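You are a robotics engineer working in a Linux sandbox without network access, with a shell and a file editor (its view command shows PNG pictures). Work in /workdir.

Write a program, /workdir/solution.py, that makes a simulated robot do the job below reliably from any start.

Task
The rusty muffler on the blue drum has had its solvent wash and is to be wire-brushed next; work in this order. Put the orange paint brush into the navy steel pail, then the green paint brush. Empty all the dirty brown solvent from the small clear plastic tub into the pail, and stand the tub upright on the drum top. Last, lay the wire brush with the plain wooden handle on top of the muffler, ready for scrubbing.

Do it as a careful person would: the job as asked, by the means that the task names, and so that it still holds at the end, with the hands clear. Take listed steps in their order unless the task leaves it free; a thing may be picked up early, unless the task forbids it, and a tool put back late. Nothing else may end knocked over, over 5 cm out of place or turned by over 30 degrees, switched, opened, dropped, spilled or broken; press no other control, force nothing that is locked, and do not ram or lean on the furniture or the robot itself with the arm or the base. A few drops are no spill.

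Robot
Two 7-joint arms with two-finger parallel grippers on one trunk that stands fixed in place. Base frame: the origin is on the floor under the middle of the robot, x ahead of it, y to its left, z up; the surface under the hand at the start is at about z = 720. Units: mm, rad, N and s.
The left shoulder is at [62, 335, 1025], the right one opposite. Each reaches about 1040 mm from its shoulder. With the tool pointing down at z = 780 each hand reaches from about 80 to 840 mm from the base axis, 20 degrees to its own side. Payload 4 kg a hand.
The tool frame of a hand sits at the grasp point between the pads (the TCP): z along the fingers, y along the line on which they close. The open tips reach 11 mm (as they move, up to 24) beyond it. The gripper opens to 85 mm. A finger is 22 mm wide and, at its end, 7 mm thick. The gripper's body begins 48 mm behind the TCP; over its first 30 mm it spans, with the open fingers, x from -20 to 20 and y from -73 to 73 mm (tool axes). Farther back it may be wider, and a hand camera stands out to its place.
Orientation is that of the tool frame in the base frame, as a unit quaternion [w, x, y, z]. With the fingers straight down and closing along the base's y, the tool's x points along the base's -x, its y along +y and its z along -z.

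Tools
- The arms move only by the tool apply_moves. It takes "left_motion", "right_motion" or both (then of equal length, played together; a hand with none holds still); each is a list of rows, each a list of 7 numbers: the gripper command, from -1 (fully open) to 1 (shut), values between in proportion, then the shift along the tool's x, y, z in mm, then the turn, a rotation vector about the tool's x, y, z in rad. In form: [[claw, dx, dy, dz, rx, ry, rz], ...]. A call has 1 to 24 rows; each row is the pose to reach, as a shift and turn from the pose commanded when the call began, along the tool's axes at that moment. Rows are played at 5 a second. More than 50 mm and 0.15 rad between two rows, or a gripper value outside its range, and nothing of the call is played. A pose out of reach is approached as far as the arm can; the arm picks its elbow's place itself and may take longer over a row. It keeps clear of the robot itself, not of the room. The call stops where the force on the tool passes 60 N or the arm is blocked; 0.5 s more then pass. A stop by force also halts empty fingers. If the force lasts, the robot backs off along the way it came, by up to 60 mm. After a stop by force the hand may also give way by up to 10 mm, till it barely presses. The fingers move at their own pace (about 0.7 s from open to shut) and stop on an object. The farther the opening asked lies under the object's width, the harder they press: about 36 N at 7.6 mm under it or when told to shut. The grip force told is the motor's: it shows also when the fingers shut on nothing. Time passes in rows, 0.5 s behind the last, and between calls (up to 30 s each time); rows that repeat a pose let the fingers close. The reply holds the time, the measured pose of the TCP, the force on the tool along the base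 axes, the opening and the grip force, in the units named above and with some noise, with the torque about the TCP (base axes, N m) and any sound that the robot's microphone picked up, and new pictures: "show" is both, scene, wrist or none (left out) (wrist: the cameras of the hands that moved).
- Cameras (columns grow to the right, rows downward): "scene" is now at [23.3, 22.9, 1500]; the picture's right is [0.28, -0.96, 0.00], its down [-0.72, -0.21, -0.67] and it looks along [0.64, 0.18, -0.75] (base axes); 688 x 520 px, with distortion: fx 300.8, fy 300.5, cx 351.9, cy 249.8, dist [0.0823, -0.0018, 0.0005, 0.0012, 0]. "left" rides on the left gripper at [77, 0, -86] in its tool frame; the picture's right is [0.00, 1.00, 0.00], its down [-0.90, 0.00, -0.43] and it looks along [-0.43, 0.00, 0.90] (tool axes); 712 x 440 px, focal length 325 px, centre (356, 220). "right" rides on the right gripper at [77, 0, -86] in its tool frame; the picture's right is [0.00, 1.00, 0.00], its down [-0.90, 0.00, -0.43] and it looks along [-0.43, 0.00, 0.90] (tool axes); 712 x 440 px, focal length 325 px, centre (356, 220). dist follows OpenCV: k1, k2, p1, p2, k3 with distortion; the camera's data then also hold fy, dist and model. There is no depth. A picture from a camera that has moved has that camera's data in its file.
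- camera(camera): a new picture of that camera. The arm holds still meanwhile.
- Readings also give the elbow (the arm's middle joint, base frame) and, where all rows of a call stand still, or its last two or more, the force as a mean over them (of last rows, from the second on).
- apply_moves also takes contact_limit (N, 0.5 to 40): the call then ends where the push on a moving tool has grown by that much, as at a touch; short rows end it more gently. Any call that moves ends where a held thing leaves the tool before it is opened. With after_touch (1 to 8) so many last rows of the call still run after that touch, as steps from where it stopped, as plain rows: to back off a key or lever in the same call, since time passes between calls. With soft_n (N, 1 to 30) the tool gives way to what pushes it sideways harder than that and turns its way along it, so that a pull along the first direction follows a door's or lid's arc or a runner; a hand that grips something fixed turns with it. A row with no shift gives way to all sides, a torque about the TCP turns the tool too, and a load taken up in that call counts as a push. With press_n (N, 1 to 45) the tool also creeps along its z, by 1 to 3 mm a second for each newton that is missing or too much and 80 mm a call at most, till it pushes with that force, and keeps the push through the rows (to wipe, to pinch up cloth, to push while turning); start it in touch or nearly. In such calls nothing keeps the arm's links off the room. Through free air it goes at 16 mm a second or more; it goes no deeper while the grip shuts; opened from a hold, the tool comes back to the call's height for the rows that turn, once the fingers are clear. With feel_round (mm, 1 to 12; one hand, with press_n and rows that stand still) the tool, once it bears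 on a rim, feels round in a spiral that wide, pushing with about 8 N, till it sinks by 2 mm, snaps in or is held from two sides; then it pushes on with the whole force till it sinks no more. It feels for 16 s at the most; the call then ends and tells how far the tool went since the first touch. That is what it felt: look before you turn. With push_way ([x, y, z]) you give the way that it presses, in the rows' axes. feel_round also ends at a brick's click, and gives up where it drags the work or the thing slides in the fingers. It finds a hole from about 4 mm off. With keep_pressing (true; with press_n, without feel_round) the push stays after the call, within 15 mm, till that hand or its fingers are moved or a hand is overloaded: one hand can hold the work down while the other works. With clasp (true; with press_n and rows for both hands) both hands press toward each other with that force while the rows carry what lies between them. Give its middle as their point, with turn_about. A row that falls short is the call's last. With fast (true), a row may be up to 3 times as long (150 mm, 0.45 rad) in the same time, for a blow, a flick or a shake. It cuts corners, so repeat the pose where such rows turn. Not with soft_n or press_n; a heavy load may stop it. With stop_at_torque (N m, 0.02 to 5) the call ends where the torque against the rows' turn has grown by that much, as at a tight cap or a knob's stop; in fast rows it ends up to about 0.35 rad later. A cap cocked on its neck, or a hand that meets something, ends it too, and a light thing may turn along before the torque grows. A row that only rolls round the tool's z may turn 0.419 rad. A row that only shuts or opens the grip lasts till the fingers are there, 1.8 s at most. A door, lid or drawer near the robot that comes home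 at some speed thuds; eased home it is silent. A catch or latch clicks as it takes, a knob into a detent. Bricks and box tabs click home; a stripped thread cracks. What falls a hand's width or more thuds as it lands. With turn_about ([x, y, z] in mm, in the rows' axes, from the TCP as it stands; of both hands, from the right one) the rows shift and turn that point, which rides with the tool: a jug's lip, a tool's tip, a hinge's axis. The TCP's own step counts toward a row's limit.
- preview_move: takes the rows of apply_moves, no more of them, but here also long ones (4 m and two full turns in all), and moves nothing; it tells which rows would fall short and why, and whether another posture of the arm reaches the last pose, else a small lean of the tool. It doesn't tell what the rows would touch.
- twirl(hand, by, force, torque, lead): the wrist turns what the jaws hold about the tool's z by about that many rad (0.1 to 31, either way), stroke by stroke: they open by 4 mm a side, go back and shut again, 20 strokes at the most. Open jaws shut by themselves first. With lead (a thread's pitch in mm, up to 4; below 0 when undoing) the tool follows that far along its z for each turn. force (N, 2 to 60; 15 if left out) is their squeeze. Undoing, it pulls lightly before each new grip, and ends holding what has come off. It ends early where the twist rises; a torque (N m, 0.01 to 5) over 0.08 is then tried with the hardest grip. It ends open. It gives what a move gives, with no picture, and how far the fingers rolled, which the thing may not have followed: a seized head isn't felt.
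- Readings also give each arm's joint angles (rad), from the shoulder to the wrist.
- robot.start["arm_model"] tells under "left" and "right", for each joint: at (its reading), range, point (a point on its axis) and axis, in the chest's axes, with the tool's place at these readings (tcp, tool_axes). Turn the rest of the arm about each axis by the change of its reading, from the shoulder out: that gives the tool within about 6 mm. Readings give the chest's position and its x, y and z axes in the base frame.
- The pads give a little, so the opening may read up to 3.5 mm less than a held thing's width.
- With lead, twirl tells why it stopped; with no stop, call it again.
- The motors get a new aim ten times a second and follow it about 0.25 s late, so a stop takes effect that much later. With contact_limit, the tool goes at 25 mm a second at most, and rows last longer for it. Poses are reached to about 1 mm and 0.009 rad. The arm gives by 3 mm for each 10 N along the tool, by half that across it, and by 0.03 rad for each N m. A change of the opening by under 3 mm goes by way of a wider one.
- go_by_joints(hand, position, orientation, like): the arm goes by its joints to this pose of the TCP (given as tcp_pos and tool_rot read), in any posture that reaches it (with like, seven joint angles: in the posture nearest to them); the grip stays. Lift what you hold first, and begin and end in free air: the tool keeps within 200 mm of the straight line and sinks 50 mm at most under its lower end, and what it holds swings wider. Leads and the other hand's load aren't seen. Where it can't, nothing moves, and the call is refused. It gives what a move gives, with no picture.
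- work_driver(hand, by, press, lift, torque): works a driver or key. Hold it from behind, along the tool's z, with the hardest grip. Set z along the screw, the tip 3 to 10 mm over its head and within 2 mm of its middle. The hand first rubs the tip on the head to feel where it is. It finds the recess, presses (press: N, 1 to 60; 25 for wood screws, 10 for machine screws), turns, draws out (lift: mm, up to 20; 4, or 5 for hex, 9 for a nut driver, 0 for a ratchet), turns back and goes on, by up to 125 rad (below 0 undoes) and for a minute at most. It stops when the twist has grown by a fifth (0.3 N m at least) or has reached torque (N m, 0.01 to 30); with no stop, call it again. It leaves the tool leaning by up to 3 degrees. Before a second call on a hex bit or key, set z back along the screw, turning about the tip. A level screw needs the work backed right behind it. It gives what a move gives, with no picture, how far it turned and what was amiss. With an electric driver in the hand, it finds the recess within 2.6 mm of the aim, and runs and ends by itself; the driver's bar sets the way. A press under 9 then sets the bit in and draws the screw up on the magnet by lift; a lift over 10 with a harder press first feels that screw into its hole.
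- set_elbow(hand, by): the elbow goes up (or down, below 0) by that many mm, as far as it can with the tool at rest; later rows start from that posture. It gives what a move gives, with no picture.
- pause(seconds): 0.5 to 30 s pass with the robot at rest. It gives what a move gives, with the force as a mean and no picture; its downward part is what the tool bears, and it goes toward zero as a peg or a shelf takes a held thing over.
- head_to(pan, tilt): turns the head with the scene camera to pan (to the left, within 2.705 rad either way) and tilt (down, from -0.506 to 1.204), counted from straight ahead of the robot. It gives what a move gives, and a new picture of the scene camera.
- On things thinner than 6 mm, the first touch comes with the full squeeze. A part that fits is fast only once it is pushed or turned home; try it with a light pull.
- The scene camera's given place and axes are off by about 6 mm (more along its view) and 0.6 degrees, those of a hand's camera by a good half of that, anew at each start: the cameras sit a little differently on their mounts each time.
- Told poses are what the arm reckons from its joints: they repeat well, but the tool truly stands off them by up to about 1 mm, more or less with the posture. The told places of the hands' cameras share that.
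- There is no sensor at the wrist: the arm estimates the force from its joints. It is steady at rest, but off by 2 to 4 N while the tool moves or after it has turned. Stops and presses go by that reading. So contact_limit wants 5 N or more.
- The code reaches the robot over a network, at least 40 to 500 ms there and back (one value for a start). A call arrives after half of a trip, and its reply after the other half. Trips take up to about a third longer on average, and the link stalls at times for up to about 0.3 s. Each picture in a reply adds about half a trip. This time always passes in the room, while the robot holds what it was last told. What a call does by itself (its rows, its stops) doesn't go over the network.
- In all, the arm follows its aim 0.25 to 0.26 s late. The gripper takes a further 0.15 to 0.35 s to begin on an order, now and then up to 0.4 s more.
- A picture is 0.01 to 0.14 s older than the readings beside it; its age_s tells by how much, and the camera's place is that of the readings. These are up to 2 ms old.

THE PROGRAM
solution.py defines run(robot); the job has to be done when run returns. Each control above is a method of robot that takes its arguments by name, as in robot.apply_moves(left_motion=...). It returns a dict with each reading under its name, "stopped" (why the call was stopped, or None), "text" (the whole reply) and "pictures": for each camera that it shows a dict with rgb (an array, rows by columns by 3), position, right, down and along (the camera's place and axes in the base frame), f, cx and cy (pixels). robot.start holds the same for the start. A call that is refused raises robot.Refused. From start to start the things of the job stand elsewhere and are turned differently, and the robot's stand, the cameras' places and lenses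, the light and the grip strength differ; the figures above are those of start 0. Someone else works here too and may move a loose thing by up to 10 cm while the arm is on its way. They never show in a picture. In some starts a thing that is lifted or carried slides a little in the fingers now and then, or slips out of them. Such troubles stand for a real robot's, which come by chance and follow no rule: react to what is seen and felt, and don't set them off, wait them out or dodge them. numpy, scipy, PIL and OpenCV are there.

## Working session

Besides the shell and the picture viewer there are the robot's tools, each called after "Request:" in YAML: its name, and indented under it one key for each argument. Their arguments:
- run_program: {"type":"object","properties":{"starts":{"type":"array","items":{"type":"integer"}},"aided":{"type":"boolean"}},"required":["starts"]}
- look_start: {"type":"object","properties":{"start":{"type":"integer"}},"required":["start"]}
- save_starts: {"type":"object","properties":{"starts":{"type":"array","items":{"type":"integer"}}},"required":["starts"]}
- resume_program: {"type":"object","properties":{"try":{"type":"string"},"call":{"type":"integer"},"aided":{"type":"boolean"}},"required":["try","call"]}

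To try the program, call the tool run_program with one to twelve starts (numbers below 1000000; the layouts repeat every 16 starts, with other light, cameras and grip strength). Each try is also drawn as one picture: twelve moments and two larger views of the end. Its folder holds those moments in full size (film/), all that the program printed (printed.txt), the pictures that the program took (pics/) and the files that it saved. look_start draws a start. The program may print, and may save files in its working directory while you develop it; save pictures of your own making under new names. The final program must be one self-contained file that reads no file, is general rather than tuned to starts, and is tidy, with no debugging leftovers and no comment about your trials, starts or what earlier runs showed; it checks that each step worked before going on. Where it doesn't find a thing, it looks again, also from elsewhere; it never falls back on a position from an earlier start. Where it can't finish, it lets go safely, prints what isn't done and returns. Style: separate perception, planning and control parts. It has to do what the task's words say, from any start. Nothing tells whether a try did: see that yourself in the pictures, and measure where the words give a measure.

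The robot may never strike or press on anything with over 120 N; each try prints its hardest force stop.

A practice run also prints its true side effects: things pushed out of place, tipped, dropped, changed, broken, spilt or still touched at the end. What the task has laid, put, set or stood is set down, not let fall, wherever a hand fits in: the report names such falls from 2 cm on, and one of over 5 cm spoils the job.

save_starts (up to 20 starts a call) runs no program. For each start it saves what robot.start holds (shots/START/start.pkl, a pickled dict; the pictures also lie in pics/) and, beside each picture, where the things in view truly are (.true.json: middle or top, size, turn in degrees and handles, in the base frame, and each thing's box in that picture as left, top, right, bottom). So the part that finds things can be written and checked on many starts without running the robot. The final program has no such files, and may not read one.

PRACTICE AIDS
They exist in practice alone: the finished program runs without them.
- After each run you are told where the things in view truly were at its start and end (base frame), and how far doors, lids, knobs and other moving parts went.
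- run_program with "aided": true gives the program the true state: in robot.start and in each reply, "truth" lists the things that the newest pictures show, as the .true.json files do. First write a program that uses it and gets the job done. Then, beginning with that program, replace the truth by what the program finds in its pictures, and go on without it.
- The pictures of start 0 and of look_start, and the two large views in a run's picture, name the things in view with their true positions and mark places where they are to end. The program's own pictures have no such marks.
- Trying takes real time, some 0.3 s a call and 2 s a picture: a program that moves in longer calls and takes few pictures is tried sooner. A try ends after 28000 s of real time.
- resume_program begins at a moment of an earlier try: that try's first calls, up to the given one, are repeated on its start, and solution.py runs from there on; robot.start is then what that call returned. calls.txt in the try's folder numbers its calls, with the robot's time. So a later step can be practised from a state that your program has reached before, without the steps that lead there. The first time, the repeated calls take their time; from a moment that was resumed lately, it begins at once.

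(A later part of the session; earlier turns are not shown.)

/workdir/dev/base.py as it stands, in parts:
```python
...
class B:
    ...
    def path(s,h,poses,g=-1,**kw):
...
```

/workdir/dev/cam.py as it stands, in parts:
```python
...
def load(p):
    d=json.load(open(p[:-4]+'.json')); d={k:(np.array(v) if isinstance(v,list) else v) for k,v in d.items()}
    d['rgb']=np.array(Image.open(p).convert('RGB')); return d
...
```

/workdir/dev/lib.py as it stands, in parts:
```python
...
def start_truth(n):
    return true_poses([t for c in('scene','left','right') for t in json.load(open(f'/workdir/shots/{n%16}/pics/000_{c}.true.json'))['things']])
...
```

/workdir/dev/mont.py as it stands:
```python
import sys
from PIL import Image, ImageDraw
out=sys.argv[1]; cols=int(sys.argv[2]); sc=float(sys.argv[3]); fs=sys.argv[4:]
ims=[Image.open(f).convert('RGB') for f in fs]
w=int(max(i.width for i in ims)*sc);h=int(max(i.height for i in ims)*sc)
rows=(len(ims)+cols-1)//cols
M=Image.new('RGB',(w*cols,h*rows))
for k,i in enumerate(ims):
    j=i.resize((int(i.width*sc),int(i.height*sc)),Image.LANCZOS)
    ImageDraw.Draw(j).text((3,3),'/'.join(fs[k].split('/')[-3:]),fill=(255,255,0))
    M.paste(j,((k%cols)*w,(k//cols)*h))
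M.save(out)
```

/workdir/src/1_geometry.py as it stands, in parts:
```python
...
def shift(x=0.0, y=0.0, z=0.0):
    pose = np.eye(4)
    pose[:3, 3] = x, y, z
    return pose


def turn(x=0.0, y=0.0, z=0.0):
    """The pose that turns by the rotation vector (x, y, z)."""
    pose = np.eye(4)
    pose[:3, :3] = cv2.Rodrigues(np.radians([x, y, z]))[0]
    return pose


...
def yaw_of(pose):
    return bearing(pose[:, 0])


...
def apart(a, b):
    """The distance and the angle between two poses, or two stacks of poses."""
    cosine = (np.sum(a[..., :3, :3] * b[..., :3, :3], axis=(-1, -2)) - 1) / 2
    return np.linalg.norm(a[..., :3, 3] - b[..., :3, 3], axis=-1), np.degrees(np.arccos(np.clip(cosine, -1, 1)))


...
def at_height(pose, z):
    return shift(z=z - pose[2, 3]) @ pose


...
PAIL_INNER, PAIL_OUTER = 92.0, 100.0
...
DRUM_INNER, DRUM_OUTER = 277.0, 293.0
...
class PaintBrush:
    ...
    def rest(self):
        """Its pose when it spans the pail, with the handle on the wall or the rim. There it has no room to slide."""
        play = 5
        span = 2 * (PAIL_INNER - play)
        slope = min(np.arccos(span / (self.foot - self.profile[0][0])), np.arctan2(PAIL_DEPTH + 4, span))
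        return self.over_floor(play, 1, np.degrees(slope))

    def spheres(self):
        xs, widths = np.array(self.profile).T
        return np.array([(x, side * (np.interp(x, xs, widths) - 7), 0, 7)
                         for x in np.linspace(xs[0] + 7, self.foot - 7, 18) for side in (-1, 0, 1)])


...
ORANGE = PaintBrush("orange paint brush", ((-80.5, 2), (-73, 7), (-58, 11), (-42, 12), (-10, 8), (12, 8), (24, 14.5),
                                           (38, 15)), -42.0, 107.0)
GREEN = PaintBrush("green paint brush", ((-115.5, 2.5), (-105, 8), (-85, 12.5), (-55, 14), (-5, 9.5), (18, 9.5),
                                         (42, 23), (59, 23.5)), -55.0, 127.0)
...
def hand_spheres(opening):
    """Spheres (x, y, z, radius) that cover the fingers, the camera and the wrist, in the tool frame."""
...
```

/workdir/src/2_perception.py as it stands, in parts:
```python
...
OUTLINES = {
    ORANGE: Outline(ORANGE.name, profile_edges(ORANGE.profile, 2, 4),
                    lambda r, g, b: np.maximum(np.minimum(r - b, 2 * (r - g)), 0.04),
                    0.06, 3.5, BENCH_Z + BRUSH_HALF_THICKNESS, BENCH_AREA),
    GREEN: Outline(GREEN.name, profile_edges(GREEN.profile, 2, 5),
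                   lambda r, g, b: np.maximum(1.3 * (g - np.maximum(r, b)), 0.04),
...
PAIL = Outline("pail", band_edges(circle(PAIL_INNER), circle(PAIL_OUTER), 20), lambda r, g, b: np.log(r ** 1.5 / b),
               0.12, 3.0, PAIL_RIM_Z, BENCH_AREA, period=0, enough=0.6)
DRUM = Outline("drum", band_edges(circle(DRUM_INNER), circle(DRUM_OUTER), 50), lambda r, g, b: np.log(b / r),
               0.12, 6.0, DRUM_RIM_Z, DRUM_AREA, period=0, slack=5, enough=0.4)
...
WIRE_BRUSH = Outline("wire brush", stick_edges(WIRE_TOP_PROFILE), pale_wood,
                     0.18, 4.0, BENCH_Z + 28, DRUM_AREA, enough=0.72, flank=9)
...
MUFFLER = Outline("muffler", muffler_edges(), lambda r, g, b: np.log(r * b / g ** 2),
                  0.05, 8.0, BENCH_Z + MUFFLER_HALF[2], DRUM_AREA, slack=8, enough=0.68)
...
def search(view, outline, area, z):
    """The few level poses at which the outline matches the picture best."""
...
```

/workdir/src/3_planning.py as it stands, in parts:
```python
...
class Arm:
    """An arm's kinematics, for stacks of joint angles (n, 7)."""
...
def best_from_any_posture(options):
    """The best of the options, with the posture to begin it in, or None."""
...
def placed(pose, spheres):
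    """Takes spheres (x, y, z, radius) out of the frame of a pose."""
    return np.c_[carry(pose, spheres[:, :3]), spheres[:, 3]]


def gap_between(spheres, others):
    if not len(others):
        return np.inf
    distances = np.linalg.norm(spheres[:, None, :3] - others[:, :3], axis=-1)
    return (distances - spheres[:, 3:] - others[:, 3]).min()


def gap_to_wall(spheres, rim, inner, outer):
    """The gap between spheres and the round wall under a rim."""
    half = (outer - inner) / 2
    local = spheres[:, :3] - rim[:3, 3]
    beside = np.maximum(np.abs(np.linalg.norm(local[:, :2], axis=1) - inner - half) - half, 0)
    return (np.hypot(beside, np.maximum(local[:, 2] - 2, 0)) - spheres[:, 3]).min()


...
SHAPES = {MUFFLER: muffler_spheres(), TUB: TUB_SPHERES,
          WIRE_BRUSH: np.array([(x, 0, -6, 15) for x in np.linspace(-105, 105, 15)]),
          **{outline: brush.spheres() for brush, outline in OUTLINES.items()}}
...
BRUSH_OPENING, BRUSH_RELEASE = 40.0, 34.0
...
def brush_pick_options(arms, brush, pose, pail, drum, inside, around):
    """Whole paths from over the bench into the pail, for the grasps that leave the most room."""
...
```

Request:
run_program:
  starts: [112,113,114,115,116,117,118,119,120,121,123,125]

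```text
start 112: the program ran to its end; ended at 385 s after 140 calls; force stops 0; side effects: none; picture: runs/039_start112/film.png
truly, at the start (base frame, mm): orange paint brush middle [550.0, -14.0, 726.0], turned -90.0 degrees; navy steel pail middle [411.0, 376.0, 795.0], turned -142.0 degrees; green paint brush middle [414.0, -25.0, 726.0], turned -126.0 degrees; clear plastic tub middle [926.0, -115.0, 749.0], turned -89.0 degrees; wooden wire brush middle [757.0, -110.0, 738.0], turned 62.0 degrees; rusty muffler middle [919.0, 136.0, 767.0], turned -66.0 degrees
truly, at the end (base frame, mm): orange paint brush middle [413.0, 376.0, 753.0], turned -60.0 degrees; navy steel pail middle [412.0, 376.0, 795.0], turned -142.0 degrees; green paint brush middle [407.0, 377.0, 804.0], turned -1.0 degrees; clear plastic tub middle [947.0, -105.0, 749.0], turned -88.0 degrees; wooden wire brush middle [899.0, 69.0, 804.0], turned 42.0 degrees; rusty muffler middle [919.0, 136.0, 767.0], turned -66.0 degrees; dirty old bolt middle [908.0, 338.0, 727.0], turned -70.0 degrees; dirty old bolt middle [938.0, 367.0, 727.0], turned -8.0 degrees
Done.

start 113: the program ran to its end; ended at 316 s after 138 calls; force stops 0; side effects: none; picture: runs/039_start113/film.png
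truly, at the start (base frame, mm): orange paint brush middle [473.0, -37.0, 726.0], turned -82.0 degrees; navy steel pail middle [347.0, 379.0, 795.0], turned 13.0 degrees; green paint brush middle [400.0, -22.0, 726.0], turned -90.0 degrees; clear plastic tub middle [876.0, -115.0, 749.0], turned -89.0 degrees; wooden wire brush middle [707.0, -110.0, 738.0], turned 62.0 degrees; rusty muffler middle [869.0, 136.0, 767.0], turned -66.0 degrees
truly, at the end (base frame, mm): orange paint brush middle [344.0, 379.0, 753.0], turned -87.0 degrees; navy steel pail middle [347.0, 379.0, 795.0], turned 13.0 degrees; green paint brush middle [342.0, 380.0, 804.0], turned -15.0 degrees; clear plastic tub middle [897.0, -104.0, 749.0], turned -88.0 degrees; wooden wire brush middle [844.0, 76.0, 804.0], turned 32.0 degrees; rusty muffler middle [869.0, 136.0, 767.0], turned -66.0 degrees; dirty old bolt middle [858.0, 338.0, 727.0], turned -70.0 degrees
Done.

start 114: the program ran to its end; ended at 356 s after 156 calls; force stops 0; side effects: none; picture: runs/039_start114/film.png
truly, at the start (base frame, mm): orange paint brush middle [507.0, -112.0, 726.0], turned 107.0 degrees; navy steel pail middle [372.0, 306.0, 795.0], turned 171.0 degrees; green paint brush middle [340.0, -88.0, 726.0], turned -81.0 degrees; clear plastic tub middle [876.0, -164.0, 749.0], turned -89.0 degrees; wooden wire brush middle [707.0, -160.0, 738.0], turned 62.0 degrees; rusty muffler middle [869.0, 86.0, 767.0], turned -66.0 degrees
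truly, at the end (base frame, mm): orange paint brush middle [367.0, 304.0, 753.0], turned -89.0 degrees; navy steel pail middle [372.0, 304.0, 795.0], turned 171.0 degrees; green paint brush middle [378.0, 305.0, 804.0], turned -164.0 degrees; clear plastic tub middle [884.0, -144.0, 749.0], turned -88.0 degrees; wooden wire brush middle [850.0, 22.0, 804.0], turned 43.0 degrees; rusty muffler middle [869.0, 86.0, 767.0], turned -65.0 degrees; dirty old bolt middle [858.0, 288.0, 727.0], turned -70.0 degrees
Trying again: the orange paint brush isn't where it was.
Done.

start 115: the program ran to its end; ended at 359 s after 139 calls; force stops 0; side effects: none; picture: runs/039_start115/film.png
truly, at the start (base frame, mm): orange paint brush middle [500.0, 36.0, 726.0], turned -90.0 degrees; navy steel pail middle [412.0, 428.0, 795.0], turned 163.0 degrees; green paint brush middle [348.0, -10.0, 726.0], turned -137.0 degrees; clear plastic tub middle [876.0, -65.0, 749.0], turned -89.0 degrees; wooden wire brush middle [707.0, -60.0, 738.0], turned 62.0 degrees; rusty muffler middle [869.0, 186.0, 767.0], turned -66.0 degrees
truly, at the end (base frame, mm): orange paint brush middle [413.0, 429.0, 752.0], turned -61.0 degrees; navy steel pail middle [412.0, 428.0, 795.0], turned 163.0 degrees; green paint brush middle [407.0, 426.0, 804.0], turned -1.0 degrees; clear plastic tub middle [884.0, -43.0, 749.0], turned -88.0 degrees; wooden wire brush middle [845.0, 124.0, 804.0], turned 33.0 degrees; rusty muffler middle [869.0, 186.0, 767.0], turned -66.0 degrees; dirty old bolt middle [858.0, 388.0, 727.0], turned -70.0 degrees
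Done.

start 116: the program ran to its end; ended at 402 s after 188 calls; force stops 0; side effects: none; picture: runs/039_start116/film.png
truly, at the start (base frame, mm): orange paint brush middle [476.0, 82.0, 726.0], turned -93.0 degrees; navy steel pail middle [376.0, 344.0, 795.0], turned 104.0 degrees; green paint brush middle [352.0, -29.0, 726.0], turned -104.0 degrees; clear plastic tub middle [876.0, -65.0, 749.0], turned -89.0 degrees; wooden wire brush middle [707.0, -60.0, 738.0], turned 62.0 degrees; rusty muffler middle [869.0, 186.0, 767.0], turned -66.0 degrees
truly, at the end (base frame, mm): orange paint brush middle [375.0, 343.0, 753.0], turned -44.0 degrees; navy steel pail middle [376.0, 344.0, 795.0], turned 104.0 degrees; green paint brush middle [371.0, 341.0, 804.0], turned 31.0 degrees; clear plastic tub middle [885.0, -42.0, 749.0], turned -88.0 degrees; wooden wire brush middle [846.0, 114.0, 799.0], turned 29.0 degrees; rusty muffler middle [869.0, 186.0, 767.0], turned -66.0 degrees; dirty old bolt middle [858.0, 388.0, 727.0], turned -70.0 degrees
Trying again: it slipped out of the fingers.
Trying again: the wire brush isn't where it was.
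Done.

start 117: the program ran to its end; ended at 351 s after 139 calls; force stops 0; side effects: none; picture: runs/039_start117/film.png
truly, at the start (base frame, mm): orange paint brush middle [517.0, -15.0, 726.0], turned -107.0 degrees; navy steel pail middle [466.0, 328.0, 795.0], turned -33.0 degrees; green paint brush middle [416.0, -83.0, 726.0], turned -99.0 degrees; clear plastic tub middle [926.0, -114.0, 749.0], turned -89.0 degrees; wooden wire brush middle [757.0, -110.0, 738.0], turned 62.0 degrees; rusty muffler middle [919.0, 136.0, 767.0], turned -66.0 degrees
truly, at the end (base frame, mm): orange paint brush middle [469.0, 328.0, 753.0], turned -84.0 degrees; navy steel pail middle [466.0, 327.0, 795.0], turned -33.0 degrees; green paint brush middle [461.0, 328.0, 804.0], turned -14.0 degrees; clear plastic tub middle [946.0, -105.0, 749.0], turned -89.0 degrees; wooden wire brush middle [898.0, 81.0, 803.0], turned 23.0 degrees; rusty muffler middle [919.0, 136.0, 767.0], turned -66.0 degrees; dirty old bolt middle [908.0, 338.0, 727.0], turned -70.0 degrees; dirty old bolt middle [938.0, 367.0, 727.0], turned -8.0 degrees
Done.

start 118: the program ran to its end; ended at 363 s after 142 calls; force stops 0; side effects: none; picture: runs/039_start118/film.png
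truly, at the start (base frame, mm): orange paint brush middle [550.0, 67.0, 726.0], turned 78.0 degrees; navy steel pail middle [435.0, 330.0, 795.0], turned -118.0 degrees; green paint brush middle [453.0, -78.0, 726.0], turned -86.0 degrees; clear plastic tub middle [926.0, -115.0, 749.0], turned -89.0 degrees; wooden wire brush middle [757.0, -110.0, 738.0], turned 62.0 degrees; rusty muffler middle [919.0, 136.0, 767.0], turned -66.0 degrees
truly, at the end (base frame, mm): orange paint brush middle [433.0, 330.0, 753.0], turned 73.0 degrees; navy steel pail middle [436.0, 330.0, 795.0], turned -118.0 degrees; green paint brush middle [431.0, 330.0, 804.0], turned -15.0 degrees; clear plastic tub middle [935.0, -93.0, 749.0], turned -88.0 degrees; wooden wire brush middle [900.0, 70.0, 804.0], turned 42.0 degrees; rusty muffler middle [919.0, 136.0, 767.0], turned -66.0 degrees
Done.

start 119: the program ran to its end; ended at 338 s after 140 calls; force stops 0; side effects: none; picture: runs/039_start119/film.png
truly, at the start (base frame, mm): orange paint brush middle [312.0, -40.0, 726.0], turned 90.0 degrees; navy steel pail middle [383.0, 301.0, 795.0], turned -80.0 degrees; green paint brush middle [451.0, -60.0, 726.0], turned 70.0 degrees; clear plastic tub middle [876.0, -115.0, 749.0], turned -89.0 degrees; wooden wire brush middle [707.0, -110.0, 738.0], turned 62.0 degrees; rusty muffler middle [869.0, 136.0, 767.0], turned -66.0 degrees
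truly, at the end (base frame, mm): orange paint brush middle [381.0, 301.0, 753.0], turned 42.0 degrees; navy steel pail middle [384.0, 299.0, 795.0], turned -80.0 degrees; green paint brush middle [380.0, 302.0, 804.0], turned -46.0 degrees; clear plastic tub middle [883.0, -94.0, 749.0], turned -88.0 degrees; wooden wire brush middle [844.0, 75.0, 804.0], turned 33.0 degrees; rusty muffler middle [869.0, 136.0, 767.0], turned -66.0 degrees; dirty old bolt middle [858.0, 338.0, 727.0], turned -70.0 degrees
Done.

start 120: the program ran to its end; ended at 469 s after 177 calls; force stops 0; side effects: none; picture: runs/039_start120/film.png
truly, at the start (base frame, mm): orange paint brush middle [516.0, 45.0, 726.0], turned -94.0 degrees; navy steel pail middle [413.0, 348.0, 795.0], turned -75.0 degrees; green paint brush middle [400.0, -22.0, 726.0], turned -90.0 degrees; clear plastic tub middle [876.0, -115.0, 749.0], turned -89.0 degrees; wooden wire brush middle [707.0, -110.0, 738.0], turned 62.0 degrees; rusty muffler middle [869.0, 136.0, 767.0], turned -66.0 degrees
truly, at the end (base frame, mm): orange paint brush middle [412.0, 348.0, 753.0], turned -59.0 degrees; navy steel pail middle [413.0, 348.0, 795.0], turned -75.0 degrees; green paint brush middle [410.0, 344.0, 804.0], turned 29.0 degrees; clear plastic tub middle [897.0, -103.0, 749.0], turned -89.0 degrees; wooden wire brush middle [837.0, 69.0, 804.0], turned 35.0 degrees; rusty muffler middle [869.0, 136.0, 767.0], turned -66.0 degrees
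Trying again: it slipped out of the fingers.
Done.

start 121: the program ran to its end; ended at 317 s after 141 calls; force stops 0; side effects: none; picture: runs/039_start121/film.png
truly, at the start (base frame, mm): orange paint brush middle [523.0, -56.0, 726.0], turned 74.0 degrees; navy steel pail middle [418.0, 276.0, 795.0], turned -105.0 degrees; green paint brush middle [395.0, -72.0, 726.0], turned -101.0 degrees; clear plastic tub middle [926.0, -115.0, 749.0], turned -89.0 degrees; wooden wire brush middle [757.0, -110.0, 738.0], turned 62.0 degrees; rusty muffler middle [919.0, 136.0, 767.0], turned -66.0 degrees
truly, at the end (base frame, mm): orange paint brush middle [418.0, 277.0, 751.0], turned -105.0 degrees; navy steel pail middle [418.0, 276.0, 795.0], turned -105.0 degrees; green paint brush middle [414.0, 279.0, 804.0], turned -30.0 degrees; clear plastic tub middle [937.0, -92.0, 749.0], turned -88.0 degrees; wooden wire brush middle [899.0, 70.0, 804.0], turned 43.0 degrees; rusty muffler middle [919.0, 136.0, 767.0], turned -66.0 degrees
Done.

start 123: the program ran to its end; ended at 390 s after 139 calls; force stops 0; side effects: none; picture: runs/039_start123/film.png
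truly, at the start (base frame, mm): orange paint brush middle [500.0, -14.0, 726.0], turned -90.0 degrees; navy steel pail middle [347.0, 184.0, 795.0], turned 94.0 degrees; green paint brush middle [350.0, -36.0, 726.0], turned -21.0 degrees; clear plastic tub middle [876.0, -115.0, 749.0], turned -89.0 degrees; wooden wire brush middle [707.0, -110.0, 738.0], turned 62.0 degrees; rusty muffler middle [869.0, 136.0, 767.0], turned -66.0 degrees
truly, at the end (base frame, mm): orange paint brush middle [344.0, 183.0, 753.0], turned -44.0 degrees; navy steel pail middle [347.0, 184.0, 795.0], turned 94.0 degrees; green paint brush middle [342.0, 182.0, 804.0], turned 30.0 degrees; clear plastic tub middle [897.0, -106.0, 749.0], turned -88.0 degrees; wooden wire brush middle [846.0, 77.0, 804.0], turned 32.0 degrees; rusty muffler middle [869.0, 136.0, 767.0], turned -66.0 degrees; dirty old bolt middle [858.0, 338.0, 727.0], turned -70.0 degrees
Done.

start 125: the program ran to its end; ended at 401 s after 161 calls; force stops 0; side effects: none; picture: runs/039_start125/film.png
truly, at the start (base frame, mm): orange paint brush middle [500.0, -14.0, 726.0], turned -90.0 degrees; navy steel pail middle [361.0, 271.0, 795.0], turned 72.0 degrees; green paint brush middle [415.0, -38.0, 726.0], turned 108.0 degrees; clear plastic tub middle [876.0, -115.0, 749.0], turned -89.0 degrees; wooden wire brush middle [707.0, -110.0, 738.0], turned 62.0 degrees; rusty muffler middle [869.0, 136.0, 767.0], turned -66.0 degrees
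truly, at the end (base frame, mm): orange paint brush middle [358.0, 270.0, 753.0], turned -45.0 degrees; navy steel pail middle [361.0, 271.0, 795.0], turned 72.0 degrees; green paint brush middle [363.0, 275.0, 804.0], turned -120.0 degrees; clear plastic tub middle [895.0, -106.0, 749.0], turned -88.0 degrees; wooden wire brush middle [847.0, 75.0, 804.0], turned 33.0 degrees; rusty muffler middle [869.0, 136.0, 767.0], turned -66.0 degrees; dirty old bolt middle [858.0, 338.0, 727.0], turned -70.0 degrees
Trying again: the orange paint brush isn't where it was.
Done.
```

```bash
cd /workdir && cat > dev/ends.py <<'E'
import sys,glob,re
from PIL import Image, ImageDraw
ds=sorted(glob.glob(f'runs/{sys.argv[1]}_*'),key=lambda s:int(re.search(r'start(\d+)',s)[1]))
W,H=480,230
M=Image.new('RGB',(W*3,H*((len(ds)+2)//3)))
for k,d in enumerate(ds):
    a=Image.open(sorted(glob.glob(d+'/pics/*.png'))[-1]).convert('RGB').crop((70,0,650,400)).resize((333,230),Image.LANCZOS)
    b=Image.open(sorted(glob.glob(d+'/film/*.png'))[-1]).convert('RGB').crop((240,70,400,320)).resize((147,230),Image.LANCZOS)
    M.paste(b,(k%3*W,k//3*H)); M.paste(a,(k%3*W+147,k//3*H)); ImageDraw.Draw(M).text((k%3*W+3,k//3*H+3),d[5:],fill='yellow')
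M.save('/tmp/m.png')
E
python3 dev/ends.py 039
```

```text
(no output)
```

View /tmp/m.png

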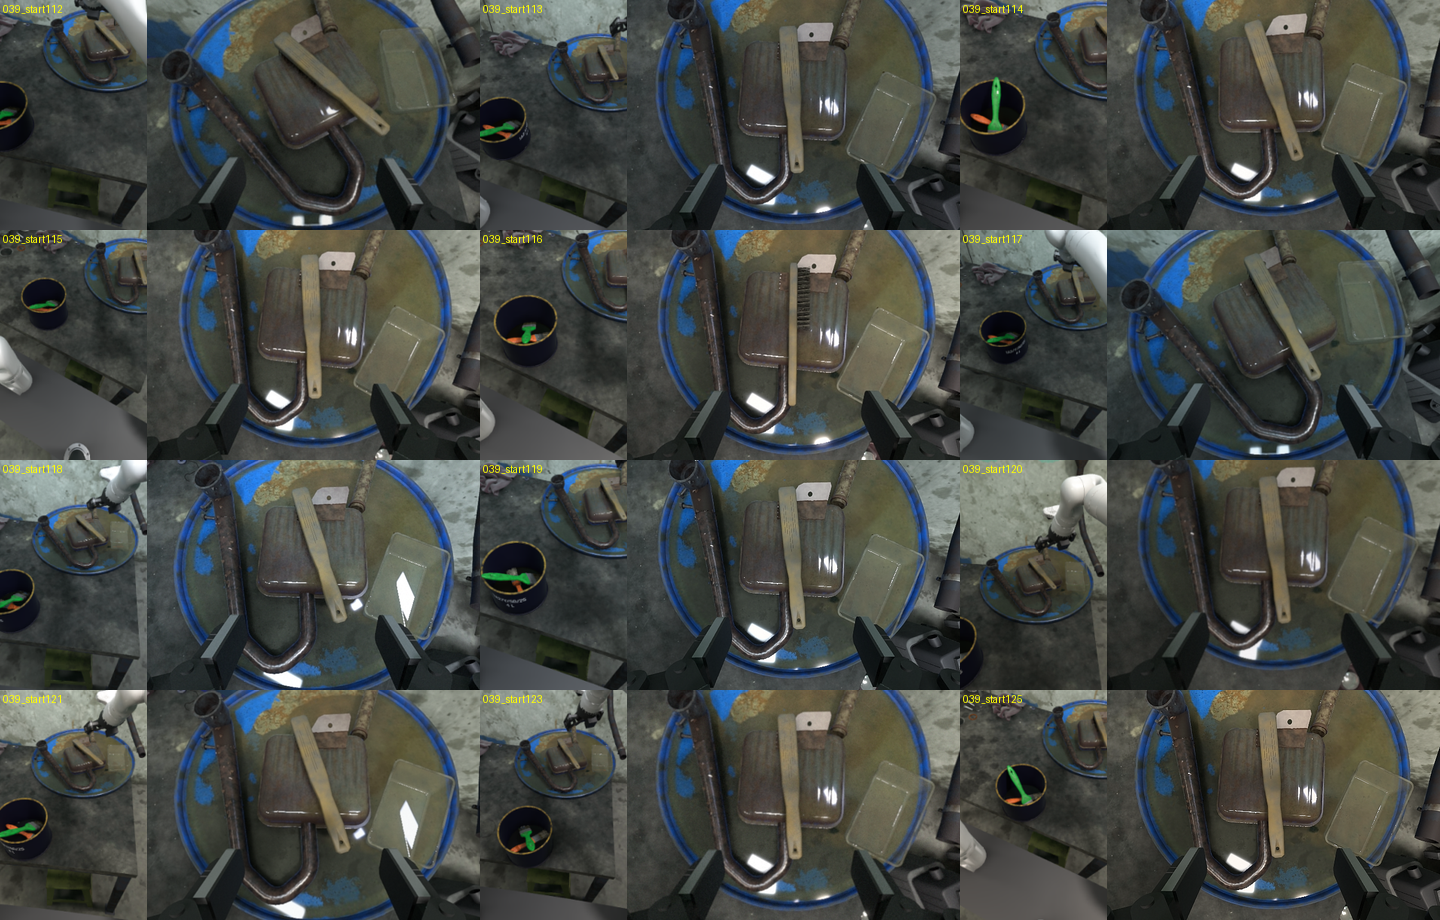

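Request:
run_program:
  starts: [2010,2012,2014,2015,3000,3001,3002,3003,3004,3005,3006,3007]

```text
start 2010: the program ran to its end; ended at 217 s after 98 calls; force stops 0; side effects: none; picture: runs/040_start2010/film.png
truly, at the start (base frame, mm): orange paint brush middle [550.0, -14.0, 726.0], turned -90.0 degrees; navy steel pail middle [448.0, 253.0, 795.0], turned 94.0 degrees; green paint brush middle [415.0, -74.0, 726.0], turned -124.0 degrees; clear plastic tub middle [926.0, -115.0, 749.0], turned -89.0 degrees; wooden wire brush middle [757.0, -110.0, 738.0], turned 62.0 degrees; rusty muffler middle [919.0, 136.0, 767.0], turned -66.0 degrees
truly, at the end (base frame, mm): orange paint brush middle [520.0, 78.0, 726.0], turned -92.0 degrees; navy steel pail middle [448.0, 253.0, 795.0], turned 94.0 degrees; green paint brush middle [415.0, -74.0, 726.0], turned -124.0 degrees; clear plastic tub middle [926.0, -115.0, 749.0], turned -89.0 degrees; wooden wire brush middle [757.0, -110.0, 738.0], turned 62.0 degrees; rusty muffler middle [919.0, 136.0, 767.0], turned -66.0 degrees
Trying again: the orange paint brush isn't where it was.
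Trying again: no hand can take it to the pail.
Trying again: no hand can take it to the pail.
Trying again: no hand can take it to the pail.
Trying again: no hand can take it to the pail.
Trying again: no hand can take it to the pail.
Trying again: no hand can take it to the pail.
Trying again: no hand can take it to the pail.
Stopped: no hand can take it to the pail. Not done: put the orange paint brush into the pail; put the green paint brush into the pail; empty the tub into the pail and stand it on the drum; lay the wire brush on the muffler.

start 2012: the program ran to its end; ended at 353 s after 137 calls; force stops 0; side effects: none; picture: runs/040_start2012/film.png
truly, at the start (base frame, mm): orange paint brush middle [500.0, -14.0, 726.0], turned -90.0 degrees; navy steel pail middle [405.0, 245.0, 795.0], turned 46.0 degrees; green paint brush middle [350.0, -83.0, 726.0], turned 28.0 degrees; clear plastic tub middle [876.0, -115.0, 749.0], turned -89.0 degrees; wooden wire brush middle [707.0, -110.0, 738.0], turned 62.0 degrees; rusty muffler middle [869.0, 136.0, 767.0], turned -66.0 degrees
truly, at the end (base frame, mm): orange paint brush middle [407.0, 247.0, 753.0], turned -61.0 degrees; navy steel pail middle [405.0, 245.0, 795.0], turned 46.0 degrees; green paint brush middle [400.0, 244.0, 804.0], turned 14.0 degrees; clear plastic tub middle [884.0, -93.0, 749.0], turned -88.0 degrees; wooden wire brush middle [846.0, 75.0, 804.0], turned 33.0 degrees; rusty muffler middle [869.0, 136.0, 767.0], turned -66.0 degrees; dirty old bolt middle [858.0, 338.0, 727.0], turned -70.0 degrees
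Done.

start 2014: the program ran to its end; ended at 343 s after 141 calls; force stops 0; side effects: none; picture: runs/040_start2014/film.png
truly, at the start (base frame, mm): orange paint brush middle [487.0, -87.0, 726.0], turned -80.0 degrees; navy steel pail middle [377.0, 314.0, 795.0], turned -117.0 degrees; green paint brush middle [320.0, 6.0, 726.0], turned 75.0 degrees; clear plastic tub middle [876.0, -114.0, 749.0], turned -89.0 degrees; wooden wire brush middle [707.0, -110.0, 738.0], turned 62.0 degrees; rusty muffler middle [869.0, 136.0, 767.0], turned -66.0 degrees
truly, at the end (base frame, mm): orange paint brush middle [377.0, 314.0, 753.0], turned -60.0 degrees; navy steel pail middle [377.0, 314.0, 795.0], turned -117.0 degrees; green paint brush middle [372.0, 312.0, 804.0], turned 14.0 degrees; clear plastic tub middle [896.0, -105.0, 749.0], turned -88.0 degrees; wooden wire brush middle [846.0, 74.0, 804.0], turned 33.0 degrees; rusty muffler middle [869.0, 136.0, 767.0], turned -65.0 degrees; dirty old bolt middle [858.0, 338.0, 727.0], turned -70.0 degrees
Done.

start 2015: the program ran to its end; ended at 328 s after 137 calls; force stops 0; side effects: none; picture: runs/040_start2015/film.png
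truly, at the start (base frame, mm): orange paint brush middle [447.0, -41.0, 726.0], turned -81.0 degrees; navy steel pail middle [400.0, 259.0, 795.0], turned -87.0 degrees; green paint brush middle [335.0, -53.0, 726.0], turned -83.0 degrees; clear plastic tub middle [876.0, -114.0, 749.0], turned -89.0 degrees; wooden wire brush middle [707.0, -110.0, 738.0], turned 62.0 degrees; rusty muffler middle [869.0, 136.0, 767.0], turned -66.0 degrees
truly, at the end (base frame, mm): orange paint brush middle [398.0, 256.0, 752.0], turned -43.0 degrees; navy steel pail middle [400.0, 256.0, 795.0], turned -87.0 degrees; green paint brush middle [403.0, 260.0, 804.0], turned -120.0 degrees; clear plastic tub middle [895.0, -106.0, 749.0], turned -88.0 degrees; wooden wire brush middle [847.0, 75.0, 804.0], turned 33.0 degrees; rusty muffler middle [869.0, 136.0, 767.0], turned -65.0 degrees; dirty old bolt middle [858.0, 338.0, 727.0], turned -70.0 degrees
Done.

start 3000: the program ran to its end; ended at 357 s after 143 calls; force stops 0; side effects: none; picture: runs/040_start3000/film.png
truly, at the start (base frame, mm): orange paint brush middle [516.0, 45.0, 726.0], turned -94.0 degrees; navy steel pail middle [413.0, 348.0, 795.0], turned -75.0 degrees; green paint brush middle [400.0, -22.0, 726.0], turned -90.0 degrees; clear plastic tub middle [876.0, -115.0, 749.0], turned -89.0 degrees; wooden wire brush middle [707.0, -110.0, 738.0], turned 62.0 degrees; rusty muffler middle [869.0, 136.0, 767.0], turned -66.0 degrees
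truly, at the end (base frame, mm): orange paint brush middle [417.0, 349.0, 753.0], turned -62.0 degrees; navy steel pail middle [414.0, 348.0, 795.0], turned -75.0 degrees; green paint brush middle [409.0, 349.0, 804.0], turned 0.0 degrees; clear plastic tub middle [897.0, -107.0, 749.0], turned -89.0 degrees; wooden wire brush middle [846.0, 76.0, 804.0], turned 32.0 degrees; rusty muffler middle [869.0, 136.0, 767.0], turned -66.0 degrees; dirty old bolt middle [858.0, 338.0, 727.0], turned -70.0 degrees
Done.

start 3001: the program ran to its end; ended at 360 s after 143 calls; force stops 0; side effects: none; picture: runs/040_start3001/film.png
truly, at the start (base frame, mm): orange paint brush middle [523.0, -56.0, 726.0], turned 74.0 degrees; navy steel pail middle [418.0, 276.0, 795.0], turned -105.0 degrees; green paint brush middle [395.0, -72.0, 726.0], turned -101.0 degrees; clear plastic tub middle [926.0, -115.0, 749.0], turned -89.0 degrees; wooden wire brush middle [757.0, -110.0, 738.0], turned 62.0 degrees; rusty muffler middle [919.0, 136.0, 767.0], turned -66.0 degrees
truly, at the end (base frame, mm): orange paint brush middle [419.0, 275.0, 751.0], turned -104.0 degrees; navy steel pail middle [418.0, 274.0, 795.0], turned -105.0 degrees; green paint brush middle [413.0, 277.0, 804.0], turned -29.0 degrees; clear plastic tub middle [934.0, -94.0, 749.0], turned -89.0 degrees; wooden wire brush middle [900.0, 69.0, 804.0], turned 43.0 degrees; rusty muffler middle [919.0, 136.0, 767.0], turned -66.0 degrees; dirty old bolt middle [908.0, 338.0, 727.0], turned -70.0 degrees; dirty old bolt middle [938.0, 367.0, 727.0], turned -8.0 degrees
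Done.

start 3002: the program ran to its end; ended at 335 s after 139 calls; force stops 0; side effects: none; picture: runs/040_start3002/film.png
truly, at the start (base frame, mm): orange paint brush middle [550.0, -14.0, 726.0], turned -90.0 degrees; navy steel pail middle [448.0, 253.0, 795.0], turned 94.0 degrees; green paint brush middle [415.0, -74.0, 726.0], turned -124.0 degrees; clear plastic tub middle [926.0, -115.0, 749.0], turned -89.0 degrees; wooden wire brush middle [757.0, -110.0, 738.0], turned 62.0 degrees; rusty muffler middle [919.0, 136.0, 767.0], turned -66.0 degrees
truly, at the end (base frame, mm): orange paint brush middle [447.0, 254.0, 753.0], turned -89.0 degrees; navy steel pail middle [449.0, 253.0, 795.0], turned 94.0 degrees; green paint brush middle [444.0, 255.0, 804.0], turned -14.0 degrees; clear plastic tub middle [945.0, -106.0, 749.0], turned -88.0 degrees; wooden wire brush middle [899.0, 69.0, 804.0], turned 42.0 degrees; rusty muffler middle [919.0, 136.0, 767.0], turned -66.0 degrees; dirty old bolt middle [908.0, 338.0, 727.0], turned -70.0 degrees; dirty old bolt middle [938.0, 367.0, 727.0], turned -8.0 degrees
Done.

start 3003: the program ran to its end; ended at 327 s after 139 calls; force stops 0; side effects: none; picture: runs/040_start3003/film.png
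truly, at the start (base frame, mm): orange paint brush middle [500.0, -14.0, 726.0], turned -90.0 degrees; navy steel pail middle [347.0, 184.0, 795.0], turned 94.0 degrees; green paint brush middle [350.0, -36.0, 726.0], turned -21.0 degrees; clear plastic tub middle [876.0, -115.0, 749.0], turned -89.0 degrees; wooden wire brush middle [707.0, -110.0, 738.0], turned 62.0 degrees; rusty muffler middle [869.0, 136.0, 767.0], turned -66.0 degrees
truly, at the end (base frame, mm): orange paint brush middle [344.0, 183.0, 753.0], turned -44.0 degrees; navy steel pail middle [347.0, 184.0, 795.0], turned 94.0 degrees; green paint brush middle [349.0, 188.0, 804.0], turned -120.0 degrees; clear plastic tub middle [887.0, -93.0, 749.0], turned -90.0 degrees; wooden wire brush middle [848.0, 72.0, 804.0], turned 33.0 degrees; rusty muffler middle [869.0, 136.0, 767.0], turned -66.0 degrees; dirty old bolt middle [858.0, 338.0, 727.0], turned -70.0 degrees
Done.

start 3004: the program ran to its end; ended at 390 s after 153 calls; force stops 0; side effects: none; picture: runs/040_start3004/film.png
truly, at the start (base frame, mm): orange paint brush middle [500.0, -14.0, 726.0], turned -90.0 degrees; navy steel pail middle [405.0, 245.0, 795.0], turned 46.0 degrees; green paint brush middle [350.0, -83.0, 726.0], turned 28.0 degrees; clear plastic tub middle [876.0, -115.0, 749.0], turned -89.0 degrees; wooden wire brush middle [707.0, -110.0, 738.0], turned 62.0 degrees; rusty muffler middle [869.0, 136.0, 767.0], turned -66.0 degrees
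truly, at the end (base frame, mm): orange paint brush middle [407.0, 247.0, 753.0], turned -62.0 degrees; navy steel pail middle [405.0, 245.0, 795.0], turned 46.0 degrees; green paint brush middle [401.0, 243.0, 804.0], turned 14.0 degrees; clear plastic tub middle [886.0, -93.0, 749.0], turned -88.0 degrees; wooden wire brush middle [848.0, 76.0, 803.0], turned 32.0 degrees; rusty muffler middle [869.0, 136.0, 767.0], turned -66.0 degrees; dirty old bolt middle [858.0, 338.0, 727.0], turned -70.0 degrees
Trying again: the orange paint brush isn't where it was.
Done.

start 3005: the program ran to its end; ended at 369 s after 156 calls; force stops 0; side effects: none; picture: runs/040_start3005/film.png
truly, at the start (base frame, mm): orange paint brush middle [500.0, -14.0, 726.0], turned -90.0 degrees; navy steel pail middle [361.0, 271.0, 795.0], turned 72.0 degrees; green paint brush middle [415.0, -38.0, 726.0], turned 108.0 degrees; clear plastic tub middle [876.0, -115.0, 749.0], turned -89.0 degrees; wooden wire brush middle [707.0, -110.0, 738.0], turned 62.0 degrees; rusty muffler middle [869.0, 136.0, 767.0], turned -66.0 degrees
truly, at the end (base frame, mm): orange paint brush middle [357.0, 269.0, 753.0], turned -44.0 degrees; navy steel pail middle [361.0, 271.0, 795.0], turned 72.0 degrees; green paint brush middle [364.0, 275.0, 804.0], turned -120.0 degrees; clear plastic tub middle [884.0, -94.0, 749.0], turned -88.0 degrees; wooden wire brush middle [846.0, 75.0, 804.0], turned 32.0 degrees; rusty muffler middle [869.0, 136.0, 767.0], turned -66.0 degrees; dirty old bolt middle [858.0, 338.0, 727.0], turned -70.0 degrees
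Trying again: the orange paint brush isn't where it was.
Done.

start 3006: the program ran to its end; ended at 340 s after 142 calls; force stops 0; side effects: none; picture: runs/040_start3006/film.png
truly, at the start (base frame, mm): orange paint brush middle [487.0, -87.0, 726.0], turned -80.0 degrees; navy steel pail middle [377.0, 314.0, 795.0], turned -117.0 degrees; green paint brush middle [320.0, 6.0, 726.0], turned 75.0 degrees; clear plastic tub middle [876.0, -114.0, 749.0], turned -89.0 degrees; wooden wire brush middle [707.0, -110.0, 738.0], turned 62.0 degrees; rusty muffler middle [869.0, 136.0, 767.0], turned -66.0 degrees
truly, at the end (base frame, mm): orange paint brush middle [381.0, 317.0, 753.0], turned -61.0 degrees; navy steel pail middle [379.0, 315.0, 795.0], turned -117.0 degrees; green paint brush middle [374.0, 313.0, 804.0], turned 15.0 degrees; clear plastic tub middle [884.0, -92.0, 749.0], turned -88.0 degrees; wooden wire brush middle [847.0, 76.0, 803.0], turned 31.0 degrees; rusty muffler middle [869.0, 136.0, 767.0], turned -65.0 degrees; dirty old bolt middle [858.0, 338.0, 727.0], turned -70.0 degrees
Done.

start 3007: the program ran to its end; ended at 343 s after 137 calls; force stops 0; side effects: none; picture: runs/040_start3007/film.png
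truly, at the start (base frame, mm): orange paint brush middle [447.0, -41.0, 726.0], turned -81.0 degrees; navy steel pail middle [400.0, 259.0, 795.0], turned -87.0 degrees; green paint brush middle [335.0, -53.0, 726.0], turned -83.0 degrees; clear plastic tub middle [876.0, -115.0, 749.0], turned -89.0 degrees; wooden wire brush middle [707.0, -110.0, 738.0], turned 62.0 degrees; rusty muffler middle [869.0, 136.0, 767.0], turned -66.0 degrees
truly, at the end (base frame, mm): orange paint brush middle [401.0, 261.0, 752.0], turned -62.0 degrees; navy steel pail middle [400.0, 259.0, 795.0], turned -87.0 degrees; green paint brush middle [403.0, 264.0, 804.0], turned -134.0 degrees; clear plastic tub middle [894.0, -94.0, 749.0], turned -90.0 degrees; wooden wire brush middle [843.0, 76.0, 804.0], turned 32.0 degrees; rusty muffler middle [869.0, 136.0, 767.0], turned -66.0 degrees; dirty old bolt middle [858.0, 338.0, 727.0], turned -70.0 degrees
Done.
```

```bash
cd /workdir && nproc && python3 dev/mont.py /tmp/m.png 2 0.8 $(ls runs/040_start2010/pics/*.png | tail -2) && cat > dev/t31.py <<'E'
from lib import *
from multiprocessing import Pool
def cases(count,seed=0):
    rng=np.random.default_rng(seed); out=[]
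    while len(out)<count:
        n=int(rng.integers(16)); T=start_truth(n); b=int(rng.integers(2)); o=OUTLINES[(ORANGE,GREEN)[b]]
        who=o if rng.random()<0.8 else PAIL
        a=rng.uniform(0,2*np.pi); d=rng.uniform(40,105)
        T[who]=shift(d*np.cos(a),d*np.sin(a))@T[who]@turn(z=rng.uniform(-15,15)*(who is o))
        S={k:placed(T[k],SHAPES[k]) for k in OUTLINES.values()}
        if min(gap_to_wall(S[o],T[PAIL],0,PAIL_OUTER),gap_to_wall(S[o],T[DRUM],0,DRUM_OUTER))<3: continue
        if b==0 and gap_between(*S.values())<2: continue
        if apart(at_height(T[PAIL],0),at_height(T[DRUM],0))[0]<400 or T[PAIL][0,3]<T[DRUM][0,3]-590 or T[o][0,3]<T[DRUM][0,3]-640: continue
        out.append((n,b,T[o],T[PAIL]))
    return out
def setup(c):
    n,b,pose,pail=c; T=start_truth(n); brush=(ORANGE,GREEN)[b]
    st=pickle.load(open(f'/workdir/shots/{n}/start.pkl','rb')); arms=[Arm(st,s) for s in('left','right')]
    around=np.vstack([placed(T[k],SHAPES[k]) for k in ([OUTLINES[GREEN]] if b==0 else [])]+[np.zeros((0,4))])
    inside=placed(turn(z=[258,273,318,297,45][n%5])@ORANGE.rest(),ORANGE.spheres()) if b else np.zeros((0,4))
    return arms,brush,pose,pail,T[DRUM],inside,around,T
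def one(c):
    arms,brush,pose,pail,drum,inside,around,T=setup(c)
    ops=brush_pick_options(arms,brush,pose,pail,drum,inside,around); o=best_from_any_posture(ops)
    s=f"L{c[0]} {brush.name[:5]} {pose[:2,3].round()} yaw {yaw_of(pose):.0f} pail {pail[:2,3].round()}"
    if o is None: return ('NOGRASP ' if not ops else 'NOREACH ')+s
    hand=np.vstack([placed(p,hand_spheres(BRUSH_OPENING)) for p in o.path[1:3]])
    g=gap_to_wall(hand,pail,PAIL_INNER,PAIL_OUTER),gap_to_wall(hand,drum,DRUM_INNER,DRUM_OUTER),gap_between(hand,around),gap_between(hand,np.vstack([placed(T[k],SHAPES[k]) for k in(MUFFLER,WIRE_BRUSH)]))
    return f'TIGHT {s} {np.round(g)}' if min(g)<2 else None
if __name__=='__main__':
    with Pool(4) as p: r=[x for x in p.map(one,cases(300)) if x]
    print(len(r)); print(*sorted(r),sep='\n')
E
cd dev && time OMP_NUM_THREADS=1 python3 t31.py
```

```text
2
10
NOGRASP L12 orang [477.  81.] yaw -84 pail [405. 245.]
NOGRASP L12 orang [500.  -0.] yaw -90 pail [440. 190.]
NOGRASP L12 orang [510.  88.] yaw -86 pail [405. 245.]
NOGRASP L8 orang [587. 129.] yaw -97 pail [413. 348.]
TIGHT L10 orang [501. -17.] yaw -103 pail [448. 253.] [ 67. 120.  -3. 151.]
TIGHT L11 orang [475.  76.] yaw -97 pail [347. 184.] [ -8.  86. 111. 110.]
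TIGHT L12 orang [490.  51.] yaw -79 pail [405. 245.] [-4. 77. 50. 99.]
TIGHT L15 orang [384.  51.] yaw -73 pail [400. 259.] [ -0. 172.  16. 203.]
TIGHT L15 orang [405.  62.] yaw -88 pail [400. 259.] [ -3. 149.  55. 182.]
TIGHT L4 orang [418.  66.] yaw -78 pail [376. 344.] [ 62. 142.   1. 172.]
real	1m43.767s
user	3m24.024s
sys	0m0.320s
```

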